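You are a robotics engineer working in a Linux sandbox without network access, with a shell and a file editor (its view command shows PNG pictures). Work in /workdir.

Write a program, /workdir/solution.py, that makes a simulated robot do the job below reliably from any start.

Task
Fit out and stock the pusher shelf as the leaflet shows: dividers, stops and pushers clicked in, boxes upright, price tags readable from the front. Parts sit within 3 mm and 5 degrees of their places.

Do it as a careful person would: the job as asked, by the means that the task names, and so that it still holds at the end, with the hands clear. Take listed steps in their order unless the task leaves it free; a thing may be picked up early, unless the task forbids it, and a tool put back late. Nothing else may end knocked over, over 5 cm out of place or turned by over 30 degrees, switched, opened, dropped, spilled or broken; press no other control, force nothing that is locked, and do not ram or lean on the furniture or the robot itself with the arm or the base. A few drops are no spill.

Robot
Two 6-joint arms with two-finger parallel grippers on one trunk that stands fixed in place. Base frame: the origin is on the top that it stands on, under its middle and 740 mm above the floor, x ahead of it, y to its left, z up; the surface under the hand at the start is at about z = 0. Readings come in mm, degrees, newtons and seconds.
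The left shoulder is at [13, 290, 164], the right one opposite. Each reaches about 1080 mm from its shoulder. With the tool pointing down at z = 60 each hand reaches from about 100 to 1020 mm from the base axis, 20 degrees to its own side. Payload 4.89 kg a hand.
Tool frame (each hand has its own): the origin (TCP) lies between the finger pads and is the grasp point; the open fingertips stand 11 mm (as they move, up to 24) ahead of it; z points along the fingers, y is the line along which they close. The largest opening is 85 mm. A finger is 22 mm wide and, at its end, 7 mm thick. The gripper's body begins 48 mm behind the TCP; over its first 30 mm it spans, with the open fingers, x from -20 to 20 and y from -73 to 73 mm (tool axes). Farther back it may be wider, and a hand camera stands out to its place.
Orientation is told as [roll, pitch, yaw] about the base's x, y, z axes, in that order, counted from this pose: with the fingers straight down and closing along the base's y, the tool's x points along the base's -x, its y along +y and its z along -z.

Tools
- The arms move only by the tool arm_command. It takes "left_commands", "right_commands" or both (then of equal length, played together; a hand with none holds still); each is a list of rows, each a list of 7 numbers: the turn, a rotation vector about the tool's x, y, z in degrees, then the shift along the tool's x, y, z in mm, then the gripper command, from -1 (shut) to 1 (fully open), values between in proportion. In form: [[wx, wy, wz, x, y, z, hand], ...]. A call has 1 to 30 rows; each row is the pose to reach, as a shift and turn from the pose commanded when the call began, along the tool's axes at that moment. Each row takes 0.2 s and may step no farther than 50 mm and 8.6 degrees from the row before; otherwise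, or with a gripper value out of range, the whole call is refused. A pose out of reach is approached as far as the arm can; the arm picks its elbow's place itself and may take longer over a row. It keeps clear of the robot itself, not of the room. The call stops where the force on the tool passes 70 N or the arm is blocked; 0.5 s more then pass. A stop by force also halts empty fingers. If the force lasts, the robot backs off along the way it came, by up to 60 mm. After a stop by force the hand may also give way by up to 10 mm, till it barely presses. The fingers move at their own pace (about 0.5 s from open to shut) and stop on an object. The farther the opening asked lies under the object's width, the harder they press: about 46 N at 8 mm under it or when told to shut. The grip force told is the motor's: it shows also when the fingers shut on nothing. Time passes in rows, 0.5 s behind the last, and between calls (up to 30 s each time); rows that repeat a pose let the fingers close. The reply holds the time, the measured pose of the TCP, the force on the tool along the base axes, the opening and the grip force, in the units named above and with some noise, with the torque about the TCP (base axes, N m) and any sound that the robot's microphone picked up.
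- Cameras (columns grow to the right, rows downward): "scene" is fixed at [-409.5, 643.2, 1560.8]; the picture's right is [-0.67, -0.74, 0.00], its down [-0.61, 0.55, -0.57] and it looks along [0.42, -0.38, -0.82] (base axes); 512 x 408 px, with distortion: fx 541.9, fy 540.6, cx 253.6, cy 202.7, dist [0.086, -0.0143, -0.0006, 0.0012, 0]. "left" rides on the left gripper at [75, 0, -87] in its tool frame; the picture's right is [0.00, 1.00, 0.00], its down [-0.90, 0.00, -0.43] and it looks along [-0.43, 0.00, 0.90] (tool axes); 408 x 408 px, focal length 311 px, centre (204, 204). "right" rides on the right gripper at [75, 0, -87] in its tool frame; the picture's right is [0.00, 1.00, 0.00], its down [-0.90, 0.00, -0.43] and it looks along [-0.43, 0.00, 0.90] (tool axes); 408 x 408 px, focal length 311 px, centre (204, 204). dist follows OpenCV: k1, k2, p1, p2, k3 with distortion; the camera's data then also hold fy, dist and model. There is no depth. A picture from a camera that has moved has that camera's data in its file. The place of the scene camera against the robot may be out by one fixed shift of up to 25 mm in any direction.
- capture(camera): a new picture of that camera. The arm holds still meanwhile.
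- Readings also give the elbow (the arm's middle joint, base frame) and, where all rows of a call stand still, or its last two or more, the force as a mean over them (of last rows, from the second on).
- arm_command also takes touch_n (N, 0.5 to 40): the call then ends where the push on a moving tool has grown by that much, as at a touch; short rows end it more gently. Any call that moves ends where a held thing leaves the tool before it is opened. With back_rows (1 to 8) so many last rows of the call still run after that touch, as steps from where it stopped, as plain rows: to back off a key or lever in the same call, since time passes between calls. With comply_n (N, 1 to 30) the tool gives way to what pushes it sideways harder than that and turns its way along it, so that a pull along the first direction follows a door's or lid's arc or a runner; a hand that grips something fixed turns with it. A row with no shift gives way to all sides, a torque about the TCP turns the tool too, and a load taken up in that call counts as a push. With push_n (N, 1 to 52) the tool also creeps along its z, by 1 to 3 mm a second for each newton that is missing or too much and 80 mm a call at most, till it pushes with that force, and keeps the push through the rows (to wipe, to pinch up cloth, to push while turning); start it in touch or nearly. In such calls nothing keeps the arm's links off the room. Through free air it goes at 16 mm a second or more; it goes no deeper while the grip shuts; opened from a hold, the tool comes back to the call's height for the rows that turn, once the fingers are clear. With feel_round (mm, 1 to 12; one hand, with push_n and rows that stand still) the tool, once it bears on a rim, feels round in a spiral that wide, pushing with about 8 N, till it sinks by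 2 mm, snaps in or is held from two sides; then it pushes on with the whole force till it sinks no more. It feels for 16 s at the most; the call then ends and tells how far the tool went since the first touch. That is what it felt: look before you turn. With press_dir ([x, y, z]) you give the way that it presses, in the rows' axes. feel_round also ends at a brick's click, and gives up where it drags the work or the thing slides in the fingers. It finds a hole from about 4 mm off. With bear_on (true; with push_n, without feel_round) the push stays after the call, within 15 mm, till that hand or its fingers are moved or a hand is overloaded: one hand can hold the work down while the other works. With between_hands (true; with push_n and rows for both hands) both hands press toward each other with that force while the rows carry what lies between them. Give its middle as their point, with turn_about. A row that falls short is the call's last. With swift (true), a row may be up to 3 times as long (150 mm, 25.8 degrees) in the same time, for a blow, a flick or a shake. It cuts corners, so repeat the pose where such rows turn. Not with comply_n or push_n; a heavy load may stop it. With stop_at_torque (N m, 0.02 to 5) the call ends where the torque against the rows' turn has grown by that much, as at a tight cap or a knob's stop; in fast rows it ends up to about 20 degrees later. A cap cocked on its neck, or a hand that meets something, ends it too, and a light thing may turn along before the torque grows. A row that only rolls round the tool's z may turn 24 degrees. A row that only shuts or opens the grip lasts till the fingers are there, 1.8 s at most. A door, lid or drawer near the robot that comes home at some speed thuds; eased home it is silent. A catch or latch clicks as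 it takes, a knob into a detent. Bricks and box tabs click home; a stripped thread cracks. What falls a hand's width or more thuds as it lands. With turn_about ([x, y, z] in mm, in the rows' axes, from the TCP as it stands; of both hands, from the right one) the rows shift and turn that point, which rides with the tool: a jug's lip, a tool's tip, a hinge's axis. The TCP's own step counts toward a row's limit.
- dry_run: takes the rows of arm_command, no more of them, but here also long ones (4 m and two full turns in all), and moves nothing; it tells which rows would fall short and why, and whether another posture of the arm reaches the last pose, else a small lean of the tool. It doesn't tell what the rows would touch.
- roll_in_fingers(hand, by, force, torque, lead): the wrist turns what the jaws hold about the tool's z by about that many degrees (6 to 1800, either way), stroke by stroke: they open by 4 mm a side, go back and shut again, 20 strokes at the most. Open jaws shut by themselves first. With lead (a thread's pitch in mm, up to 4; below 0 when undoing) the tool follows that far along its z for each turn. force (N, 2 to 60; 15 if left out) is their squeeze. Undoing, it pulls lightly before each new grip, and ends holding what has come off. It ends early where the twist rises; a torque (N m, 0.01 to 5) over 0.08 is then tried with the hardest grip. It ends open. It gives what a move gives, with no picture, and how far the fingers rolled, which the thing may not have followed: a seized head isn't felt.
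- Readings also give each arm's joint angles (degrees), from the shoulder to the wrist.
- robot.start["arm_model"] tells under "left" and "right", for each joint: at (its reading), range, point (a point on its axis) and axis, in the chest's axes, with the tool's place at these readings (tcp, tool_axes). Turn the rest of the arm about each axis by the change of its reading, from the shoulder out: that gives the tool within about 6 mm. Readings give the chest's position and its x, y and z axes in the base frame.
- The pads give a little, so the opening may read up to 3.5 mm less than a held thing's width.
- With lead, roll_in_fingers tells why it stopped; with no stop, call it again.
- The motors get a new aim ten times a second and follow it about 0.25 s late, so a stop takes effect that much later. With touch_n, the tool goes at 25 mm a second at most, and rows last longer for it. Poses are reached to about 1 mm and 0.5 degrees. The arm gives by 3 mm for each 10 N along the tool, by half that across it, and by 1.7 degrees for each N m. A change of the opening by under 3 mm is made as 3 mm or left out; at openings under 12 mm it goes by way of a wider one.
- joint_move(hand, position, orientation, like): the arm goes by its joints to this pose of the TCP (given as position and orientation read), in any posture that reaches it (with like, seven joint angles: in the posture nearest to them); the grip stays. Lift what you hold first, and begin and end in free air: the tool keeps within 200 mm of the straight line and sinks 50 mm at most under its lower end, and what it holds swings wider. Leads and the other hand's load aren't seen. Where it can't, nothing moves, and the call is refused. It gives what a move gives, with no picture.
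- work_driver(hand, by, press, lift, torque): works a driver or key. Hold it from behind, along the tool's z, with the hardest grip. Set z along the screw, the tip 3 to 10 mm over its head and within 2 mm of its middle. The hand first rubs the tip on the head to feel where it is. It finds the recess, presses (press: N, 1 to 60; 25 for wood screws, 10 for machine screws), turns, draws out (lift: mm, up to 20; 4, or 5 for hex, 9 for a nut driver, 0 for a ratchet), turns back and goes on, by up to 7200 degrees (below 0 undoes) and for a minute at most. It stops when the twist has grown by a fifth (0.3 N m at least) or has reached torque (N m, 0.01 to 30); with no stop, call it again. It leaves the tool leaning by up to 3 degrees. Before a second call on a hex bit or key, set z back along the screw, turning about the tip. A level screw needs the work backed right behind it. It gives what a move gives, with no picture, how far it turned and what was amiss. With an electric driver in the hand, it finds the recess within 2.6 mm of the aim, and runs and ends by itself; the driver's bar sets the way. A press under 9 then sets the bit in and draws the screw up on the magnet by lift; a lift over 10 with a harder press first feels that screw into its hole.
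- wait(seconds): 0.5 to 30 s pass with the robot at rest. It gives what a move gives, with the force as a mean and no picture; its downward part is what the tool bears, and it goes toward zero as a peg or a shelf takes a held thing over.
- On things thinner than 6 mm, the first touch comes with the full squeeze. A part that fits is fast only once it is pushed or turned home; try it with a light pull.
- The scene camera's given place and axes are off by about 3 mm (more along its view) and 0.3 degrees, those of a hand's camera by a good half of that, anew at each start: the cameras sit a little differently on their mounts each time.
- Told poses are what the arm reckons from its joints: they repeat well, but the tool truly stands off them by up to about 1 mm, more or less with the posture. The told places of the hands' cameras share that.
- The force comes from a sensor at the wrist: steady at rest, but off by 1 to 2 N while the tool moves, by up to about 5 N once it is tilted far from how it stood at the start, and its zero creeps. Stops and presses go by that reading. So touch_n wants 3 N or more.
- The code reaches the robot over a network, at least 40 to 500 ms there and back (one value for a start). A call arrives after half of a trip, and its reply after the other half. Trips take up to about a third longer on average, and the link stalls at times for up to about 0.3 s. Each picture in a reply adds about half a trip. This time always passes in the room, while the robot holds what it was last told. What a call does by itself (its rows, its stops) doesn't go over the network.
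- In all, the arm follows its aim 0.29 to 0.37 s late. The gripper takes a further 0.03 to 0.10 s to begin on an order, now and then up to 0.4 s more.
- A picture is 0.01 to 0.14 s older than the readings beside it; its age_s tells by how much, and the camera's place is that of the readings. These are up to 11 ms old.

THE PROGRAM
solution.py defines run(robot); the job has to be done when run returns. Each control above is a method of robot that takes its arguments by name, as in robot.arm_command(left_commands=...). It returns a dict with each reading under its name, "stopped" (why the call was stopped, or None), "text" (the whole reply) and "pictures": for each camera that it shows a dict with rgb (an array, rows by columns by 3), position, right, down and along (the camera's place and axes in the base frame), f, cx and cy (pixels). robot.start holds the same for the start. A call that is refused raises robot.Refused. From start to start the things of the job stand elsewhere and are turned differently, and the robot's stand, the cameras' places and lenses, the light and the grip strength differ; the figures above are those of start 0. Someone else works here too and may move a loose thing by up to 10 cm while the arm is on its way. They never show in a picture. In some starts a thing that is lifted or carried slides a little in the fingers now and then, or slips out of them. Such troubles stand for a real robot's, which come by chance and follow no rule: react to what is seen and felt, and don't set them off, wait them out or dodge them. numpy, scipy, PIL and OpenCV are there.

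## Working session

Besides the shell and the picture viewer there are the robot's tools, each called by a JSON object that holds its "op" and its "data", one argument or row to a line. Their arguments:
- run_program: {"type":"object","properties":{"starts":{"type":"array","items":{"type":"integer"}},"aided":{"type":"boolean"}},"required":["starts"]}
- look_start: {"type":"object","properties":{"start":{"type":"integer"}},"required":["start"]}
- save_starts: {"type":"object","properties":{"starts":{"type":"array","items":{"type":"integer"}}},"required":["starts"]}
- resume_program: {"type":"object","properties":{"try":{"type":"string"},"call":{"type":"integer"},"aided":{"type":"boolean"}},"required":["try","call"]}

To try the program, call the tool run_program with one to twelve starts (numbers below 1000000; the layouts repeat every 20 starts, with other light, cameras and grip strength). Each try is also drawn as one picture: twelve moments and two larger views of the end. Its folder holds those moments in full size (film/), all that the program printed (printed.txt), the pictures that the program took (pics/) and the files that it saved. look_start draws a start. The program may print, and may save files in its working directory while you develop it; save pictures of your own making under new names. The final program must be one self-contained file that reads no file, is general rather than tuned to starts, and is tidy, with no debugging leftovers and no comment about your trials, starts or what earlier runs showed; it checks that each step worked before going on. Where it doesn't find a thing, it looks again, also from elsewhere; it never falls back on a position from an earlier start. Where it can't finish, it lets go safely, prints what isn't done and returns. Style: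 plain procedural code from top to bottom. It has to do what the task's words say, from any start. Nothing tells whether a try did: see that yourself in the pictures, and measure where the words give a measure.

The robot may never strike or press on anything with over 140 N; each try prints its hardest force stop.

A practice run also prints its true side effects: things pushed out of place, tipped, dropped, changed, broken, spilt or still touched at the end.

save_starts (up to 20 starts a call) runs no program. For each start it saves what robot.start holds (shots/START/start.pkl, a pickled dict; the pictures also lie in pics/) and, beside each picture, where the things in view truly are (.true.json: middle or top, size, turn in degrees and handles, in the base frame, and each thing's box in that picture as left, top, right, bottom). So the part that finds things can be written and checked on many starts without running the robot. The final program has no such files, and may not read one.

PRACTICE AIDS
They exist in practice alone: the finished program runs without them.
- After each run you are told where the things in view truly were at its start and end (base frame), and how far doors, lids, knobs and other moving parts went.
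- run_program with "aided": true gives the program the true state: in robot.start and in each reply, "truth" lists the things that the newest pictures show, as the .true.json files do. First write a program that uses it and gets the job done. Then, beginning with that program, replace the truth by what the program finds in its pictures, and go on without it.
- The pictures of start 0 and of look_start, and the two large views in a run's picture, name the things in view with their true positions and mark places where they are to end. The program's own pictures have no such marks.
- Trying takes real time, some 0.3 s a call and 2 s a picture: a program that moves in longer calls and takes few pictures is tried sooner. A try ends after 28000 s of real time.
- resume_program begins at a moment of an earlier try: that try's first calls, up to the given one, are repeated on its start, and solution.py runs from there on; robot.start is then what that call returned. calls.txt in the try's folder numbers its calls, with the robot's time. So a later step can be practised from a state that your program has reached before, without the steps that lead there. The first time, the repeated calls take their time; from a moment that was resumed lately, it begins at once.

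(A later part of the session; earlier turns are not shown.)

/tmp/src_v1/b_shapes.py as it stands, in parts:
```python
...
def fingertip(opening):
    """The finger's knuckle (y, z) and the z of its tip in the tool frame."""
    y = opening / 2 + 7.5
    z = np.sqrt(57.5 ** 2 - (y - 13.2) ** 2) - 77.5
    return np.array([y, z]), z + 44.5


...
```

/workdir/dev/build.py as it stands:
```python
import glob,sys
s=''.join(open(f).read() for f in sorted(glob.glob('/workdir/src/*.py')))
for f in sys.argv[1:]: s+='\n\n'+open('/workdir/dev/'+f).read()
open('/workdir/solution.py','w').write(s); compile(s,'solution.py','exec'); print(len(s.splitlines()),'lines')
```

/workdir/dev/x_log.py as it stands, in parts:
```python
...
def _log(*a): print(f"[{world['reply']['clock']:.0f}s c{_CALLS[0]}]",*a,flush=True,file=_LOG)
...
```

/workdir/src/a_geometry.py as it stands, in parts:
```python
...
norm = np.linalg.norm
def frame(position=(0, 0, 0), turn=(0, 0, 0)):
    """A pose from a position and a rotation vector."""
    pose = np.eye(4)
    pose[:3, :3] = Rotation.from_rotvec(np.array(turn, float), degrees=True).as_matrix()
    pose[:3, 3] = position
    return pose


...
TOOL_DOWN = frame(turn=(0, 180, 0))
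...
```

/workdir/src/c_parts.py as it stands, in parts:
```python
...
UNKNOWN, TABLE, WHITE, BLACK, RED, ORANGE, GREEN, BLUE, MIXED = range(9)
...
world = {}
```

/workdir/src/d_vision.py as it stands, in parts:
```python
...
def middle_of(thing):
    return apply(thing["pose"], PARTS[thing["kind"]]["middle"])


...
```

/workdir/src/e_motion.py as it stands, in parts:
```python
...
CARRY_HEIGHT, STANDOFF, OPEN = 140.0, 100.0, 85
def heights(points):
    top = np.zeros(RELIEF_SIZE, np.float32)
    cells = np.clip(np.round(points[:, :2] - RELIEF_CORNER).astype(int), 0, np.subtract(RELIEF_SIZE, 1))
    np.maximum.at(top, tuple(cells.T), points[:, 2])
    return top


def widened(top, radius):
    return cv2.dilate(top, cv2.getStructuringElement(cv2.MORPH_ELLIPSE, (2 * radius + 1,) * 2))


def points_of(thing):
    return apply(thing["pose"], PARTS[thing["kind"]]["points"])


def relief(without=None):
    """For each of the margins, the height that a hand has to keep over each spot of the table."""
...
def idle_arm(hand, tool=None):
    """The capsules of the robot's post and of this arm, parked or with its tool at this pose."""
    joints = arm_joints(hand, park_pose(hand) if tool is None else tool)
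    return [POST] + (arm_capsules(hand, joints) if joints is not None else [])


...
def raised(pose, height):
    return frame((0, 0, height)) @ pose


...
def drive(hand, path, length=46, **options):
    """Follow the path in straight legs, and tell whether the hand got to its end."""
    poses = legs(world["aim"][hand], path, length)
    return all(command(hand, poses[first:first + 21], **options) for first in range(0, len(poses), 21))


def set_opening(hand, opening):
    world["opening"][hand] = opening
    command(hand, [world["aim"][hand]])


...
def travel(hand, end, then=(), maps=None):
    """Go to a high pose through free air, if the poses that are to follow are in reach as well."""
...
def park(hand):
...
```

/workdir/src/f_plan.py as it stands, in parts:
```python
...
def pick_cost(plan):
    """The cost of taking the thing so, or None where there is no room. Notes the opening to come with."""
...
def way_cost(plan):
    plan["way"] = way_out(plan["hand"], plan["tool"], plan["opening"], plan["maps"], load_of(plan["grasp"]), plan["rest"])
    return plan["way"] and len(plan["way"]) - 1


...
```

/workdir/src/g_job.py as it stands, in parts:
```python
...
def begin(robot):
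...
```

View /workdir/view/a.png

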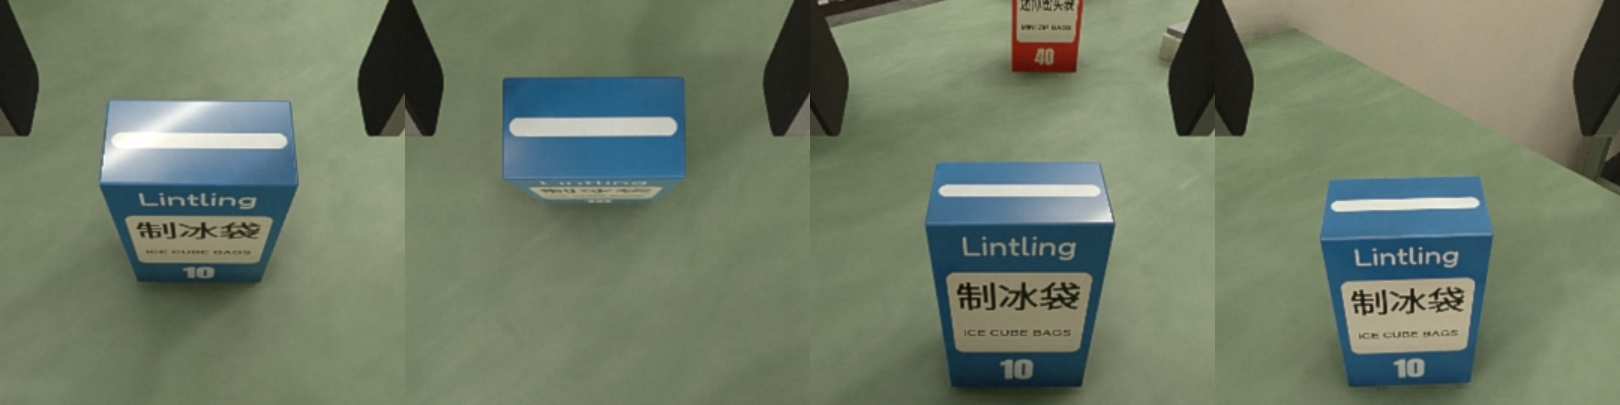

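```bash
cd /workdir && cat > dev/x_box.py <<'E'
def _run(robot):
    begin(robot)
    T=robot.start['truth']; T=T['things'] if isinstance(T,dict) else T
    boxes=[e for e in T if e['name'].endswith(' box')]
    things=[{'kind':'box','colour':RED,'placed':False,'pose':frame((*e['centre'][:2],0),(0,0,e['yaw']+90))} for e in boxes]
    world['leaflet']=frame((640,0,0)); world['shelf']=frame((323,0,28)); world['things']=things
    park('left')
    def size(t):
        r=robot.capture(camera='right'); T=r['truth']; T=T['things'] if isinstance(T,dict) else T
        return min(T,key=lambda e:norm(np.array(e['centre'])-middle_of(t)))
    for k,t in enumerate(things):
        maps,own=relief(t),[widened(heights(points_of(t)),1)]
        ok=None
        for w,tip in [((56,55),(30,55),(56,79))[(k+j)%3] for j in range(3)]:
            for roll in (0,180):
                g={'kind':'box','width':w,'grip':frame((0,0,tip+fingertip(w)[1]),(0,0,roll+(90 if w==30 else 0)))@TOOL_DOWN}
                p={'hand':'right','tool':t['pose']@g['grip'],'grasp':g,'maps':maps,'own':own,'rest':idle_arm('left')}
                if not ok and pick_cost(p) is not None and way_cost(p)==0 and travel('right',p['way'][-1],[p['tool']]): ok=(p,w,tip)
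        if not ok: continue
        p,w,tip=ok; set_opening('right',w+8); drive('right',[p['tool']]); e=size(t); _log('BOX',w,tip,{a:b for a,b in e.items() if a not in('box',)})
        for under in (0.5,1,1.5,2,2.5,2.5,2.5,3,4,6,10):
            set_opening('right',w-under); r=world['reply']; a=(r['right_opening'],r['right_finger_force'],bool(r['stopped']))
            drive('right',[raised(p['tool'],12)]); r=world['reply']; b=(r['right_opening'],r['right_finger_force']); z=size(t)['centre'][2]
            drive('right',[p['tool']]); set_opening('right',w+8)
            _log('  ',under,a,b,'z',z,size(t)['size'])
        drive('right',p['way']); world['opening']['right']=OPEN
E
python3 dev/build.py x_log.py x_box.py
```

```text
1678 lines
```

{"op": "run_program", "data": {
  "starts": [13,3],
  "aided": true
}}

```text
start 13: the program ran to its end; ended at 378 s after 437 calls; force stops 0; side effects: push clip0 broken; picture: runs/016_start13/film.png
truly, at the start (base frame, mm): mini zip bag box middle [154.0, -169.0, 45.0], turned -130.0 degrees; mini zip bag box middle [395.0, -250.0, 45.0], turned -78.0 degrees; red price tag middle [140.0, -264.0, 8.0], turned -98.0 degrees; ice cube bag box middle [298.0, -291.0, 45.0], turned -104.0 degrees; ice cube bag box middle [362.0, -371.0, 45.0], turned 53.0 degrees; blue price tag middle [141.0, -48.0, 8.0], turned -81.0 degrees; bag clip box middle [307.0, -199.0, 45.0], turned -99.0 degrees; bag clip box middle [391.0, -141.0, 45.0], turned -89.0 degrees; green price tag middle [249.0, -150.0, 8.0], turned -110.0 degrees; shelf divider middle [99.0, 182.0, 27.0], turned -33.0 degrees; shelf divider middle [222.0, 269.0, 27.0], turned -36.0 degrees; shelf divider middle [324.0, 301.0, 27.0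], turned -4.0 degrees; shelf divider middle [416.0, 280.0, 27.0], turned -3.0 degrees; front stop middle [176.0, 523.0, 18.0], turned 13.0 degrees; lane pusher middle [299.0, 437.0, 33.0], turned -90.0 degrees; front stop middle [517.0, 378.0, 18.0], turned -24.0 degrees
truly, at the end (base frame, mm): mini zip bag box middle [155.0, -169.0, 45.0], turned -130.0 degrees; mini zip bag box middle [395.0, -251.0, 45.0], turned -78.0 degrees; red price tag middle [140.0, -264.0, 8.0], turned -98.0 degrees; ice cube bag box middle [298.0, -291.0, 45.0], turned -104.0 degrees; ice cube bag box middle [361.0, -371.0, 45.0], turned 53.0 degrees; blue price tag middle [141.0, -48.0, 8.0], turned -81.0 degrees; bag clip box middle [307.0, -201.0, 45.0], turned -99.0 degrees; bag clip box middle [389.0, -141.0, 45.0], turned -89.0 degrees; green price tag middle [249.0, -150.0, 8.0], turned -110.0 degrees; shelf divider middle [99.0, 182.0, 27.0], turned -33.0 degrees; shelf divider middle [222.0, 269.0, 27.0], turned -36.0 degrees; shelf divider middle [324.0, 301.0, 27.0], turned -4.0 degrees; shelf divider middle [416.0, 280.0, 27.0], turned -3.0 degrees; lane pusher middle [234.0, 428.0, 18.0], turned -171.0 degrees; front stop middle [318.0, 541.0, 6.0], turned -16.0 degrees; lane pusher middle [299.0, 437.0, 33.0], turned -90.0 degrees

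start 3: the program ran to its end; ended at 340 s after 436 calls; force stops 0; side effects: push zip0 broken; push zip1 broken; push clip0 broken; push clip1 broken; picture: runs/016_start3/film.png
truly, at the start (base frame, mm): mini zip bag box middle [316.0, -326.0, 45.0], turned -95.0 degrees; mini zip bag box middle [487.0, -286.0, 45.0], turned -81.0 degrees; red price tag middle [221.0, -452.0, 8.0], turned -67.0 degrees; ice cube bag box middle [389.0, -336.0, 45.0], turned -113.0 degrees; ice cube bag box middle [405.0, -431.0, 45.0], turned -7.0 degrees; blue price tag middle [200.0, -270.0, 8.0], turned 25.0 degrees; bag clip box middle [307.0, -252.0, 45.0], turned -87.0 degrees; bag clip box middle [404.0, -251.0, 45.0], turned -114.0 degrees; green price tag middle [116.0, -244.0, 8.0], turned -81.0 degrees; shelf divider middle [188.0, 214.0, 27.0], turned -19.0 degrees; shelf divider middle [280.0, 218.0, 27.0], turned -7.0 degrees; shelf divider middle [438.0, 189.0, 27.0], turned -16.0 degrees; shelf divider middle [359.0, 217.0, 27.0], turned -12.0 degrees; front stop middle [259.0, 450.0, 18.0], turned -12.0 degrees; front stop middle [394.0, 329.0, 18.0], turned -16.0 degrees; lane pusher middle [289.0, 345.0, 33.0], turned -98.0 degrees
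truly, at the end (base frame, mm): mini zip bag box middle [316.0, -326.0, 45.0], turned -95.0 degrees; mini zip bag box middle [487.0, -285.0, 45.0], turned -81.0 degrees; red price tag middle [221.0, -452.0, 8.0], turned -67.0 degrees; ice cube bag box middle [388.0, -335.0, 45.0], turned -113.0 degrees; ice cube bag box middle [406.0, -430.0, 45.0], turned -7.0 degrees; blue price tag middle [200.0, -270.0, 8.0], turned 25.0 degrees; bag clip box middle [308.0, -252.0, 45.0], turned -87.0 degrees; bag clip box middle [404.0, -251.0, 45.0], turned -114.0 degrees; green price tag middle [116.0, -244.0, 8.0], turned -81.0 degrees; shelf divider middle [188.0, 214.0, 27.0], turned -19.0 degrees; shelf divider middle [280.0, 218.0, 27.0], turned -7.0 degrees; shelf divider middle [438.0, 189.0, 27.0], turned -16.0 degrees; shelf divider middle [359.0, 217.0, 27.0], turned -12.0 degrees; front stop middle [259.0, 450.0, 18.0], turned -12.0 degrees; front stop middle [394.0, 329.0, 18.0], turned -16.0 degrees; lane pusher middle [289.0, 345.0, 33.0], turned -98.0 degrees
```

```bash
cd /workdir && for s in 13 3; do python3 - $s <<'E'
import sys,re
for l in open(f'/workdir/runs/016_start{sys.argv[1]}/log.txt'):
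    if 'BOX' in l: print('\n'+l.split('BOX')[1][:36],end=' ')
    m=re.match(r'.*\]\s+([\d.]+) \(([\d.]+), ([\d.]+), (\w+)\) \(([\d.]+), ([\d.]+)\) z ([\d.]+) (.*)',l)
    if m: print(f"{m[1]}:{m[2]}/{m[3]}{'!' if m[4]=='True' else ''}{'' if float(m[7])>52 else 'X'}{'' if m[8]=='[56.0, 30.0, 90.0]' else m[8]}",end=' ')
    elif 'heard' in l: print(l.strip(),end=' ')
E
done
```

```text
 56 55 {'name': 'mini zip bag box',  0.5:56.0/0.1X 1:56.0/3.1 1.5:55.6/3.4 2:55.6/4.8 2.5:55.2/9.3 2.5:55.6/7.0 2.5:55.6/6.6 3:55.2/10.1 4:55.2/15.0 6:54.8/23.7 10:52.0/30.7 
 30 55 {'name': 'mini zip bag box',  0.5:30.0/0.9 1:29.6/3.5 1.5:29.6/5.5 2:29.6/6.6 2.5:29.6/9.7 2.5:29.6/7.3 2.5:29.6/10.4 3:29.6/10.9 4:29.2/16.2 6:29.2/25.9 10:26.8/35.1 
 56 79 {'name': 'ice cube bag box',  0.5:56.0/2.4 1:56.0/0.5 1.5:55.6/3.4 2:55.6/4.5 2.5:55.2/8.9 2.5:55.6/7.0 2.5:55.6/5.6 3:55.2/10.3 4:54.8/15.7 6:54.8/23.3 10:52.4/32.6 
 56 55 {'name': 'ice cube bag box',  0.5:56.0/1.8 1:56.0/0.8 1.5:55.6/3.3 2:55.6/4.5 2.5:55.2/8.7 2.5:55.6/7.4 2.5:55.6/6.3 3:55.2/9.1 4:54.8/14.9 6:54.8/23.0 10:52.4/32.2 
 30 55 {'name': 'bag clip box', 'cen 0.5:30.0/2.7 1:30.0/5.1 1.5:29.6/5.3 2:29.6/6.0 2.5:29.6/9.5 2.5:29.6/7.6 2.5:29.6/10.1 3:29.6/11.2 4:29.6/16.1 6:28.8/23.5 heard crack 10:26.4/32.4 
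 56 79 {'name': 'bag clip box', 'cen 0.5:56.0/2.5 1:56.0/1.0 1.5:55.6/3.7 2:55.6/4.9 2.5:55.2/9.0 2.5:55.6/7.0 2.5:55.6/7.0 3:55.2/10.1 4:54.8/15.5 6:54.8/23.4 10:52.4/32.3 
 30 55 {'name': 'mini zip bag box',  0.5:30.0/0.7X 1:29.6/3.3 1.5:29.6/5.2 2:29.6/8.1 2.5:29.6/10.1 2.5:29.6/14.3 2.5:29.6/14.1 3:29.6/15.6 4:29.2/21.6 6:27.7/26.7 heard crack 10:25.0/32.7 
 30 55 {'name': 'mini zip bag box',  0.5:30.0/1.7 1:30.0/3.7 1.5:29.6/4.6 2:29.6/7.5 2.5:29.6/10.8 2.5:29.6/13.8 2.5:29.6/13.6 3:29.6/16.2 4:29.2/21.4 6:27.7/26.1 heard crack 10:24.6/32.5 
 56 79 {'name': 'ice cube bag box',  0.5:56.2/2.0 1:55.4/11.6 1.5:55.8/4.2 2:53.8/0.1!X 2.5:53.8/0.6X 2.5:53.8/0.1X 2.5:53.8/0.1X 3:53.4/3.2 4:52.3/2.1! 6:51.9/14.0 10:51.1/35.1 
 56 55 {'name': 'ice cube bag box',  0.5:56.2/2.0 1:56.2/1.1 1.5:55.0/0.1!X 2:54.2/0.0X 2.5:53.8/1.7 2.5:53.8/0.8 2.5:53.8/3.1 3:53.8/5.1 4:53.0/5.5 6:52.6/15.9 10:51.9/44.0 
 30 55 {'name': 'bag clip box', 'cen 0.5:30.0/1.8 1:30.0/3.9 1.5:29.6/5.1 2:29.6/8.2 2.5:29.6/10.7 2.5:29.6/14.5 2.5:29.6/13.7 3:29.6/15.8 4:29.6/21.2 6:28.5/32.6 heard crack 10:26.1/46.3 
 56 79 {'name': 'bag clip box', 'cen 0.5:56.2/2.3 1:56.2/0.6 1.5:56.2/0.1!X 2:53.8/0.1X 2.5:53.8/0.1X 2.5:53.8/0.0X 2.5:53.8/0.0X 3:53.0/1.2 4:52.6/3.5 6:52.3/12.5 heard crack 10:50.7/30.4 
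```

```bash
cd /workdir && python3 - <<'E'
s=open('dev/x_box.py').read()
s=s.replace("for w,tip in [((56,55),(30,55),(56,79))[(k+j)%3] for j in range(3)]:","for w,tip in ((56,79),(56,55),(30,55)):")
a=s.index("        for under in (0.5"); b=s.index("        drive('right',p['way'])")
s=s[:a]+'''        out=[]
        for start,under,n in ((1.5,2,10),(3,2,8),(12,2.5,10)):
            out.append(f'|{start}:')
            for _ in range(n):
                set_opening('right',w+start); set_opening('right',w-under); r=world['reply']
                out.append(f"{r['right_opening']%10:.1f}/{r['right_finger_force']:.0f}{'!' if r['stopped'] else ''}")
                set_opening('right',w+8)
                if r['stopped']: break
            else: continue
            break
        _log('RES',w,tip,*out)
'''+s[b:]
open('dev/x_box.py','w').write(s)
E
python3 dev/build.py x_log.py x_box.py
```

```text
1684 lines
```

{"op": "run_program", "data": {
  "starts": [13,3,19],
  "aided": true
}}

```text
start 13: the program ran to its end; ended at 667 s after 546 calls; force stops 0; side effects: none; picture: runs/017_start13/film.png
truly, at the start (base frame, mm): mini zip bag box middle [154.0, -169.0, 45.0], turned -130.0 degrees; mini zip bag box middle [395.0, -250.0, 45.0], turned -78.0 degrees; red price tag middle [140.0, -264.0, 8.0], turned -98.0 degrees; ice cube bag box middle [298.0, -291.0, 45.0], turned -104.0 degrees; ice cube bag box middle [362.0, -371.0, 45.0], turned 53.0 degrees; blue price tag middle [141.0, -48.0, 8.0], turned -81.0 degrees; bag clip box middle [307.0, -199.0, 45.0], turned -99.0 degrees; bag clip box middle [391.0, -141.0, 45.0], turned -89.0 degrees; green price tag middle [249.0, -150.0, 8.0], turned -110.0 degrees; shelf divider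 middle [99.0, 182.0, 27.0], turned -33.0 degrees; shelf divider middle [222.0, 269.0, 27.0], turned -36.0 degrees; shelf divider middle [324.0, 301.0, 27.0], turned -4.0 degrees; shelf divider middle [416.0, 280.0, 27.0], turned -3.0 degrees; front stop middle [176.0, 523.0, 18.0], turned 13.0 degrees; lane pusher middle [299.0, 437.0, 33.0], turned -90.0 degrees; front stop middle [517.0, 378.0, 18.0], turned -24.0 degrees
truly, at the end (base frame, mm): mini zip bag box middle [154.0, -169.0, 45.0], turned -130.0 degrees; mini zip bag box middle [394.0, -250.0, 45.0], turned -78.0 degrees; red price tag middle [140.0, -264.0, 8.0], turned -98.0 degrees; ice cube bag box middle [297.0, -291.0, 45.0], turned -104.0 degrees; ice cube bag box middle [361.0, -370.0, 45.0], turned 53.0 degrees; blue price tag middle [141.0, -48.0, 8.0], turned -81.0 degrees; bag clip box middle [306.0, -198.0, 45.0], turned -99.0 degrees; bag clip box middle [390.0, -140.0, 45.0], turned -89.0 degrees; green price tag middle [249.0, -150.0, 8.0], turned -110.0 degrees; shelf divider middle [99.0, 182.0, 27.0], turned -33.0 degrees; shelf divider middle [222.0, 269.0, 27.0], turned -36.0 degrees; shelf divider middle [324.0, 301.0, 27.0], turned -4.0 degrees; shelf divider middle [416.0, 280.0, 27.0], turned -3.0 degrees; lane pusher middle [234.0, 428.0, 18.0], turned -171.0 degrees; front stop middle [318.0, 541.0, 6.0], turned -16.0 degrees; lane pusher middle [299.0, 437.0, 33.0], turned -90.0 degrees

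start 3: the program ran to its end; ended at 216 s after 181 calls; force stops 0; side effects: push zip0 broken; picture: runs/017_start3/film.png
truly, at the start (base frame, mm): mini zip bag box middle [316.0, -326.0, 45.0], turned -95.0 degrees; mini zip bag box middle [487.0, -286.0, 45.0], turned -81.0 degrees; red price tag middle [221.0, -452.0, 8.0], turned -67.0 degrees; ice cube bag box middle [389.0, -336.0, 45.0], turned -113.0 degrees; ice cube bag box middle [405.0, -431.0, 45.0], turned -7.0 degrees; blue price tag middle [200.0, -270.0, 8.0], turned 25.0 degrees; bag clip box middle [307.0, -252.0, 45.0], turned -87.0 degrees; bag clip box middle [404.0, -251.0, 45.0], turned -114.0 degrees; green price tag middle [116.0, -244.0, 8.0], turned -81.0 degrees; shelf divider middle [188.0, 214.0, 27.0], turned -19.0 degrees; shelf divider middle [280.0, 218.0, 27.0], turned -7.0 degrees; shelf divider middle [438.0, 189.0, 27.0], turned -16.0 degrees; shelf divider middle [359.0, 217.0, 27.0], turned -12.0 degrees; front stop middle [259.0, 450.0, 18.0], turned -12.0 degrees; front stop middle [394.0, 329.0, 18.0], turned -16.0 degrees; lane pusher middle [289.0, 345.0, 33.0], turned -98.0 degrees
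truly, at the end (base frame, mm): mini zip bag box middle [315.0, -326.0, 45.0], turned -95.0 degrees; mini zip bag box middle [488.0, -287.0, 45.0], turned -81.0 degrees; red price tag middle [221.0, -452.0, 8.0], turned -67.0 degrees; ice cube bag box middle [388.0, -336.0, 45.0], turned -113.0 degrees; ice cube bag box middle [405.0, -431.0, 45.0], turned -7.0 degrees; blue price tag middle [200.0, -270.0, 8.0], turned 25.0 degrees; bag clip box middle [307.0, -252.0, 45.0], turned -87.0 degrees; bag clip box middle [404.0, -251.0, 45.0], turned -114.0 degrees; green price tag middle [116.0, -244.0, 8.0], turned -81.0 degrees; shelf divider middle [188.0, 214.0, 27.0], turned -19.0 degrees; shelf divider middle [280.0, 218.0, 27.0], turned -7.0 degrees; shelf divider middle [438.0, 189.0, 27.0], turned -16.0 degrees; shelf divider middle [359.0, 217.0, 27.0], turned -12.0 degrees; front stop middle [259.0, 450.0, 18.0], turned -12.0 degrees; front stop middle [394.0, 329.0, 18.0], turned -16.0 degrees; lane pusher middle [289.0, 345.0, 33.0], turned -98.0 degrees

start 19: the program ran to its end; ended at 416 s after 286 calls; force stops 0; side effects: none; picture: runs/017_start19/film.png
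truly, at the start (base frame, mm): mini zip bag box middle [287.0, -332.0, 45.0], turned -75.0 degrees; mini zip bag box middle [403.0, -348.0, 45.0], turned -97.0 degrees; red price tag middle [347.0, -345.0, 8.0], turned -89.0 degrees; ice cube bag box middle [283.0, -456.0, 45.0], turned -55.0 degrees; ice cube bag box middle [421.0, -450.0, 45.0], turned 65.0 degrees; blue price tag middle [111.0, -163.0, 8.0], turned -84.0 degrees; bag clip box middle [312.0, -244.0, 45.0], turned -69.0 degrees; bag clip box middle [411.0, -260.0, 45.0], turned -82.0 degrees; shelf divider middle [123.0, 89.0, 27.0], turned -9.0 degrees; shelf divider middle [240.0, 200.0, 5.0], turned 6.0 degrees; shelf divider middle [334.0, 213.0, 5.0], turned 13.0 degrees; shelf divider middle [456.0, 203.0, 27.0], turned -13.0 degrees; lane pusher middle [92.0, 298.0, 33.0], turned -99.0 degrees; front stop middle [387.0, 438.0, 18.0], turned 2.0 degrees; lane pusher middle [268.0, 345.0, 33.0], turned -75.0 degrees; front stop middle [309.0, 413.0, 18.0], turned 39.0 degrees
truly, at the end (base frame, mm): mini zip bag box middle [286.0, -331.0, 45.0], turned -75.0 degrees; mini zip bag box middle [403.0, -347.0, 45.0], turned -97.0 degrees; red price tag middle [347.0, -345.0, 8.0], turned -89.0 degrees; ice cube bag box middle [283.0, -456.0, 45.0], turned -55.0 degrees; ice cube bag box middle [421.0, -448.0, 45.0], turned 65.0 degrees; blue price tag middle [111.0, -163.0, 8.0], turned -84.0 degrees; bag clip box middle [311.0, -244.0, 45.0], turned -69.0 degrees; bag clip box middle [411.0, -260.0, 45.0], turned -82.0 degrees; shelf divider middle [123.0, 89.0, 27.0], turned -9.0 degrees; shelf divider middle [240.0, 200.0, 5.0], turned 6.0 degrees; shelf divider middle [334.0, 213.0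, 5.0], turned 13.0 degrees; shelf divider middle [456.0, 203.0, 27.0], turned -13.0 degrees; front stop middle [202.0, 377.0, 18.0], turned 3.0 degrees; lane pusher middle [92.0, 298.0, 33.0], turned -99.0 degrees; front stop middle [387.0, 438.0, 18.0], turned 2.0 degrees; lane pusher middle [268.0, 345.0, 33.0], turned -75.0 degrees
```

```bash
cd /workdir && grep -h RES runs/017*/log.txt | cut -d' ' -f4-
```

```text
56 79 |1.5: 5.6/6 5.6/6 5.6/6 5.6/6 5.6/6 5.6/5 5.6/6 5.6/6 5.6/6 5.6/6 |3: 5.6/6 5.6/6 5.6/6 5.6/5 5.6/6 5.6/6 5.6/6 5.6/6 |12: 5.2/10 5.6/7 5.6/6 5.2/10 5.6/7 5.6/6 5.2/10 5.6/7 5.6/6 5.2/10
56 79 |1.5: 5.6/8 5.6/6 5.6/6 5.6/6 5.6/6 5.6/6 5.6/6 5.6/6 5.6/6 5.6/6 |3: 5.6/6 5.6/6 5.6/6 5.6/6 5.6/6 5.6/6 5.6/6 5.6/5 |12: 5.2/10 5.6/7 5.6/6 5.2/9 5.6/7 5.2/8 5.6/7 5.2/10 5.6/8 5.6/6
56 79 |1.5: 5.6/6 5.6/6 5.6/6 5.6/6 5.6/6 5.6/6 5.6/6 5.6/6 5.6/6 5.6/6 |3: 5.6/6 5.6/6 5.6/6 5.6/5 5.6/6 5.6/6 5.6/6 5.6/6 |12: 5.2/10 5.6/8 5.6/6 5.2/10 5.6/7 5.6/7 5.2/10 5.6/7 5.6/7 5.2/10
56 79 |1.5: 5.6/5 5.6/5 5.6/6 5.6/6 5.6/5 5.6/5 5.6/5 5.6/6 5.6/6 5.6/6 |3: 5.6/7 5.6/6 5.6/5 5.6/7 5.6/6 5.6/6 5.6/6 5.6/6 |12: 5.2/10 5.6/7 5.6/6 5.2/10 5.6/8 5.6/6 5.2/10 5.6/8 5.6/7 5.2/10
56 79 |1.5: 5.6/5 5.6/6 5.6/5 5.6/6 5.6/6 5.6/6 5.6/6 5.6/6 5.6/6 5.6/6 |3: 5.6/6 5.6/6 5.6/6 5.6/6 5.6/6 5.6/6 5.6/6 5.6/6 |12: 5.2/10 5.6/7 5.6/6 5.2/10 5.6/7 5.6/6 5.2/10 5.6/7 5.6/6 5.2/9
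56 79 |1.5: 5.6/5 5.6/6 5.6/6 5.6/5 5.6/6 5.6/6 5.6/6 5.6/6 5.6/6 5.6/6 |3: 5.6/5 5.6/5 5.6/6 5.6/6 5.6/6 5.6/6 5.6/6 5.6/6 |12: 5.2/10 5.6/7 5.6/6 5.2/10 5.6/7 5.6/6 5.2/9 5.6/8 5.6/6 5.6/8
56 79 |1.5: 5.7/5 5.3/6 5.3/5 5.3/5 5.3/5 5.3/4 5.3/4 5.3/4 5.3/4 5.3/5 |3: 5.3/5 5.3/5 5.3/5 5.3/5 5.3/5 5.3/5 5.3/5 5.3/5 |12: 5.3/10 5.3/6 5.3/6 5.3/10 5.3/6 5.3/6 4.7/11 5.3/6 4.7/10 5.3/6
56 79 |1.5: 5.7/6 4.3/2!
56 79 |1.5: 5.7/7 5.7/6 4.0/0!
56 79 |1.5: 5.7/5 5.3/6 5.3/5 5.3/5 5.3/5 5.3/5 5.3/5 5.3/5 5.3/5 5.3/5 |3: 5.3/5 5.3/4 5.3/5 5.3/5 5.3/5 5.3/4 5.3/5 5.3/5 |12: 4.7/10 5.3/6 5.3/7 5.3/7 5.3/7 5.3/6 5.3/7 5.3/6 5.3/7 5.3/7
56 79 |1.5: 5.3/5 5.3/5 5.3/4 5.3/4 5.3/5 5.3/5 5.3/5 5.3/5 5.3/5 5.3/5 |3: 5.3/5 5.3/4 5.3/5 5.3/5 5.3/4 5.3/5 5.3/4 5.3/5 |12: 4.7/6!
56 79 |1.5: 5.3/6 6.0/0!
56 79 |1.5: 5.8/6 3.4/0!
56 79 |1.5: 3.4/0!
56 79 |1.5: 3.8/0!
56 79 |1.5: 5.8/7 6.2/0 3.8/0 3.8/0 3.8/0 3.8/0 3.8/0 3.8/0 3.8/0 3.8/0 |3: 3.8/0 3.8/0 3.8/0 3.8/0 3.8/0 3.8/0 3.8/0 3.8/0 |12: 3.8/0 3.8/0 3.8/0 3.8/0 3.8/0 3.8/0 3.8/0 3.8/0 3.8/0 3.8/0
30 55 |1.5: 9.6/8 9.6/7 9.6/8 9.6/8 9.6/8 9.6/11 9.6/8 9.6/8 9.6/8 9.6/8 |3: 9.6/8 9.6/7 9.6/7 8.5/0!
56 79 |1.5: 3.4/0!
```

```bash
cd /workdir && grep -h -B1 -A1 crack runs/017_start3/moves.txt | sed 's/{.*T//' | cut -c1-140; python3 - <<'E'
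s=open('dev/x_box.py').read()
s=s.replace("((1.5,2,10),(3,2,8),(12,2.5,10))","((12,1,9),(7,1,6),(12,1.5,6),(12,2.5,6))").replace("                set_opening('right',w+8)\n","")
s=s.replace("out.append(f'|{start}:')","out.append(f'|{start},{under}:')").replace("set_opening('right',w+8); drive('right',[p['tool']])","set_opening('right',w+12); drive('right',[p['tool']])").replace("        _log('RES'","        set_opening('right',w+8); _log('RES'")
s=s.replace("{'!' if r['stopped'] else ''}","{'!' if r['stopped'] else ''}{r.get('heard') or ''}")
open('dev/x_box.py','w').write(s)
E
python3 dev/build.py x_log.py x_box.py
```

```text
13 17.2 right 1 [0.0, 0.0, 0.0, 0.0, 0.0, 0.0, 0.35]  [0.05, 0.02, 0.0] o 57.3 0.0 None 
14 19.0 right 1 [-0.0, -0.0, -0.0, 0.0, 0.0, 0.0, 0.27]  [0.11, -0.02, -0.01] o 53.4 0.1 crack stopped in row 1 (right hand): the held thing
15 20.1 right 1 [-0.0, -0.0, 0.0, -0.0, 0.0, 0.0, 0.51]  [-0.03, 0.04, 0.0] o 64.7 0.1 None 
1683 lines
```

{"op": "run_program", "data": {
  "starts": [3,19],
  "aided": true
}}

```text
start 3: the program ran to its end; ended at 367 s after 326 calls; force stops 0; side effects: none; picture: runs/018_start3/film.png
truly, at the start (base frame, mm): mini zip bag box middle [316.0, -326.0, 45.0], turned -95.0 degrees; mini zip bag box middle [487.0, -286.0, 45.0], turned -81.0 degrees; red price tag middle [221.0, -452.0, 8.0], turned -67.0 degrees; ice cube bag box middle [389.0, -336.0, 45.0], turned -113.0 degrees; ice cube bag box middle [405.0, -431.0, 45.0], turned -7.0 degrees; blue price tag middle [200.0, -270.0, 8.0], turned 25.0 degrees; bag clip box middle [307.0, -252.0, 45.0], turned -87.0 degrees; bag clip box middle [404.0, -251.0, 45.0], turned -114.0 degrees; green price tag middle [116.0, -244.0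, 8.0], turned -81.0 degrees; shelf divider middle [188.0, 214.0, 27.0], turned -19.0 degrees; shelf divider middle [280.0, 218.0, 27.0], turned -7.0 degrees; shelf divider middle [438.0, 189.0, 27.0], turned -16.0 degrees; shelf divider middle [359.0, 217.0, 27.0], turned -12.0 degrees; front stop middle [259.0, 450.0, 18.0], turned -12.0 degrees; front stop middle [394.0, 329.0, 18.0], turned -16.0 degrees; lane pusher middle [289.0, 345.0, 33.0], turned -98.0 degrees
truly, at the end (base frame, mm): mini zip bag box middle [313.0, -326.0, 45.0], turned -95.0 degrees; mini zip bag box middle [485.0, -286.0, 45.0], turned -81.0 degrees; red price tag middle [221.0, -452.0, 8.0], turned -67.0 degrees; ice cube bag box middle [388.0, -335.0, 45.0], turned -113.0 degrees; ice cube bag box middle [405.0, -430.0, 45.0], turned -7.0 degrees; blue price tag middle [200.0, -270.0, 8.0], turned 25.0 degrees; bag clip box middle [306.0, -250.0, 45.0], turned -87.0 degrees; bag clip box middle [402.0, -250.0, 45.0], turned -114.0 degrees; green price tag middle [116.0, -244.0, 8.0], turned -81.0 degrees; shelf divider middle [188.0, 214.0, 27.0], turned -19.0 degrees; shelf divider middle [280.0, 218.0, 27.0], turned -7.0 degrees; shelf divider middle [438.0, 189.0, 27.0], turned -16.0 degrees; shelf divider middle [359.0, 217.0, 27.0], turned -12.0 degrees; front stop middle [259.0, 450.0, 18.0], turned -12.0 degrees; front stop middle [394.0, 329.0, 18.0], turned -16.0 degrees; lane pusher middle [289.0, 345.0, 33.0], turned -98.0 degrees

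start 19: the program ran to its end; ended at 272 s after 196 calls; force stops 0; side effects: none; picture: runs/018_start19/film.png
truly, at the start (base frame, mm): mini zip bag box middle [287.0, -332.0, 45.0], turned -75.0 degrees; mini zip bag box middle [403.0, -348.0, 45.0], turned -97.0 degrees; red price tag middle [347.0, -345.0, 8.0], turned -89.0 degrees; ice cube bag box middle [283.0, -456.0, 45.0], turned -55.0 degrees; ice cube bag box middle [421.0, -450.0, 45.0], turned 65.0 degrees; blue price tag middle [111.0, -163.0, 8.0], turned -84.0 degrees; bag clip box middle [312.0, -244.0, 45.0], turned -69.0 degrees; bag clip box middle [411.0, -260.0, 45.0], turned -82.0 degrees; shelf divider middle [123.0, 89.0, 27.0], turned -9.0 degrees; shelf divider middle [240.0, 200.0, 5.0], turned 6.0 degrees; shelf divider middle [334.0, 213.0, 5.0], turned 13.0 degrees; shelf divider middle [456.0, 203.0, 27.0], turned -13.0 degrees; lane pusher middle [92.0, 298.0, 33.0], turned -99.0 degrees; front stop middle [387.0, 438.0, 18.0], turned 2.0 degrees; lane pusher middle [268.0, 345.0, 33.0], turned -75.0 degrees; front stop middle [309.0, 413.0, 18.0], turned 39.0 degrees
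truly, at the end (base frame, mm): mini zip bag box middle [286.0, -332.0, 45.0], turned -75.0 degrees; mini zip bag box middle [403.0, -347.0, 45.0], turned -97.0 degrees; red price tag middle [347.0, -345.0, 8.0], turned -89.0 degrees; ice cube bag box middle [283.0, -456.0, 45.0], turned -55.0 degrees; ice cube bag box middle [420.0, -449.0, 45.0], turned 65.0 degrees; blue price tag middle [111.0, -163.0, 8.0], turned -84.0 degrees; bag clip box middle [311.0, -244.0, 45.0], turned -69.0 degrees; bag clip box middle [411.0, -259.0, 45.0], turned -82.0 degrees; shelf divider middle [123.0, 89.0, 27.0], turned -9.0 degrees; shelf divider middle [240.0, 200.0, 5.0], turned 6.0 degrees; shelf divider middle [334.0, 213.0, 5.0], turned 13.0 degrees; shelf divider middle [456.0, 203.0, 27.0], turned -13.0 degrees; front stop middle [202.0, 377.0, 18.0], turned 3.0 degrees; lane pusher middle [92.0, 298.0, 33.0], turned -99.0 degrees; front stop middle [387.0, 438.0, 18.0], turned 2.0 degrees; lane pusher middle [268.0, 345.0, 33.0], turned -75.0 degrees
```

```bash
cd /workdir && grep -h RES runs/018*/log.txt | cut -d' ' -f4-
```

```text
56 79 |12,1: 6.0/3 6.0/1 5.7/4 6.0/1 5.7/3 6.0/1 5.7/4 6.0/1 5.7/3 |7,1: 6.0/1 5.7/3 6.0/1 5.7/3 6.0/2 5.7/3 |12,1.5: 5.7/4 5.7/5 5.7/4 5.7/4 5.7/5 5.7/5 |12,2.5: 5.7/8 5.3/11 5.3/12 5.3/12 5.3/10 5.3/11
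56 79 |12,1: 6.0/2 5.7/4 6.0/2 5.7/4 6.0/1 5.7/3 5.3/0!
56 79 |12,1: 6.0/2 6.8/0!
56 79 |12,1: 5.7/3 6.0/1 5.7/4 6.0/2 5.7/4 6.0/2 5.7/3 6.0/1 5.7/4 |7,1: 6.0/1 5.7/4 6.0/1 5.7/4 6.0/1 5.7/3 |12,1.5: 5.7/4 5.7/5 5.7/5 5.7/5 5.7/4 5.7/5 |12,2.5: 5.7/9 5.3/12 5.3/11 5.3/12 5.3/10 5.3/12
56 79 |12,1: 6.0/2 5.7/4 6.0/1 5.7/4 6.0/1 5.7/4 6.0/1 5.7/4 5.3/1!
56 79 |12,1: 6.0/2 5.7/3 5.7/0!
56 79 |12,1: 5.8/3 6.2/2 5.8/4 6.2/1 5.8/4 6.2/2 5.8/4 6.2/2 5.8/4 |7,1: 6.2/2 5.8/5 6.2/2 5.8/4 6.2/1 5.8/4 |12,1.5: 5.8/6 5.8/5 5.8/6 5.8/6 5.8/6 5.8/6 |12,2.5: 5.4/10 5.4/13 5.4/12 5.8/8 5.4/13 5.4/13
56 79 |12,1: 6.2/2 6.2/1 5.8/4 6.2/1 5.8/4 6.2/2 5.8/4 6.2/2 5.8/4 |7,1: 6.2/2 5.8/4 6.2/2 5.8/4 6.2/2 5.8/4 |12,1.5: 5.8/5 5.8/6 5.8/6 5.8/5 5.8/5 5.8/6 |12,2.5: 5.4/10 5.0/22 5.4/9 5.4/13 5.8/8 5.4/14
56 79 |12,1: 6.2/2 5.8/4 6.2/2 5.8/4 6.2/2 5.8/4 6.2/1 5.8/4 6.2/2 |7,1: 5.8/4 6.2/2 5.8/4 6.2/2 5.8/4 6.2/2 |12,1.5: 6.9/0!
56 79 |12,1: 6.2/3 5.8/4 6.2/1 5.8/4 6.2/2 5.8/4 6.2/2 5.8/4 6.2/2 |7,1: 5.8/4 6.2/2 5.8/4 6.2/2 5.8/4 6.2/2 |12,1.5: 5.8/4 5.8/5 5.8/5 5.8/6 5.8/5 5.8/5 |12,2.5: 5.4/10 5.4/13 5.8/8 5.4/12 5.4/13 5.4/13
30 55 |12,1: 0.0/3 9.6/5 0.0/1 9.6/4 0.0/2 9.6/4 0.0/1 9.6/4 0.0/1 |7,1: 9.6/4 0.0/1 9.6/4 0.0/2 9.6/5 0.0/2 |12,1.5: 8.1/0!
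56 79 |12,1: 6.2/2 6.2/1 5.8/4 6.2/1 5.8/4 6.2/2 5.8/4 6.2/1 5.8/4 |7,1: 6.2/2 5.8/4 6.2/1 5.8/4 6.2/2 5.8/4 |12,1.5: 5.8/5 5.8/6 5.8/6 5.8/5 5.8/6 5.8/5 |12,2.5: 5.4/10 5.4/14 5.8/8 5.4/13 5.8/8 5.4/12
```

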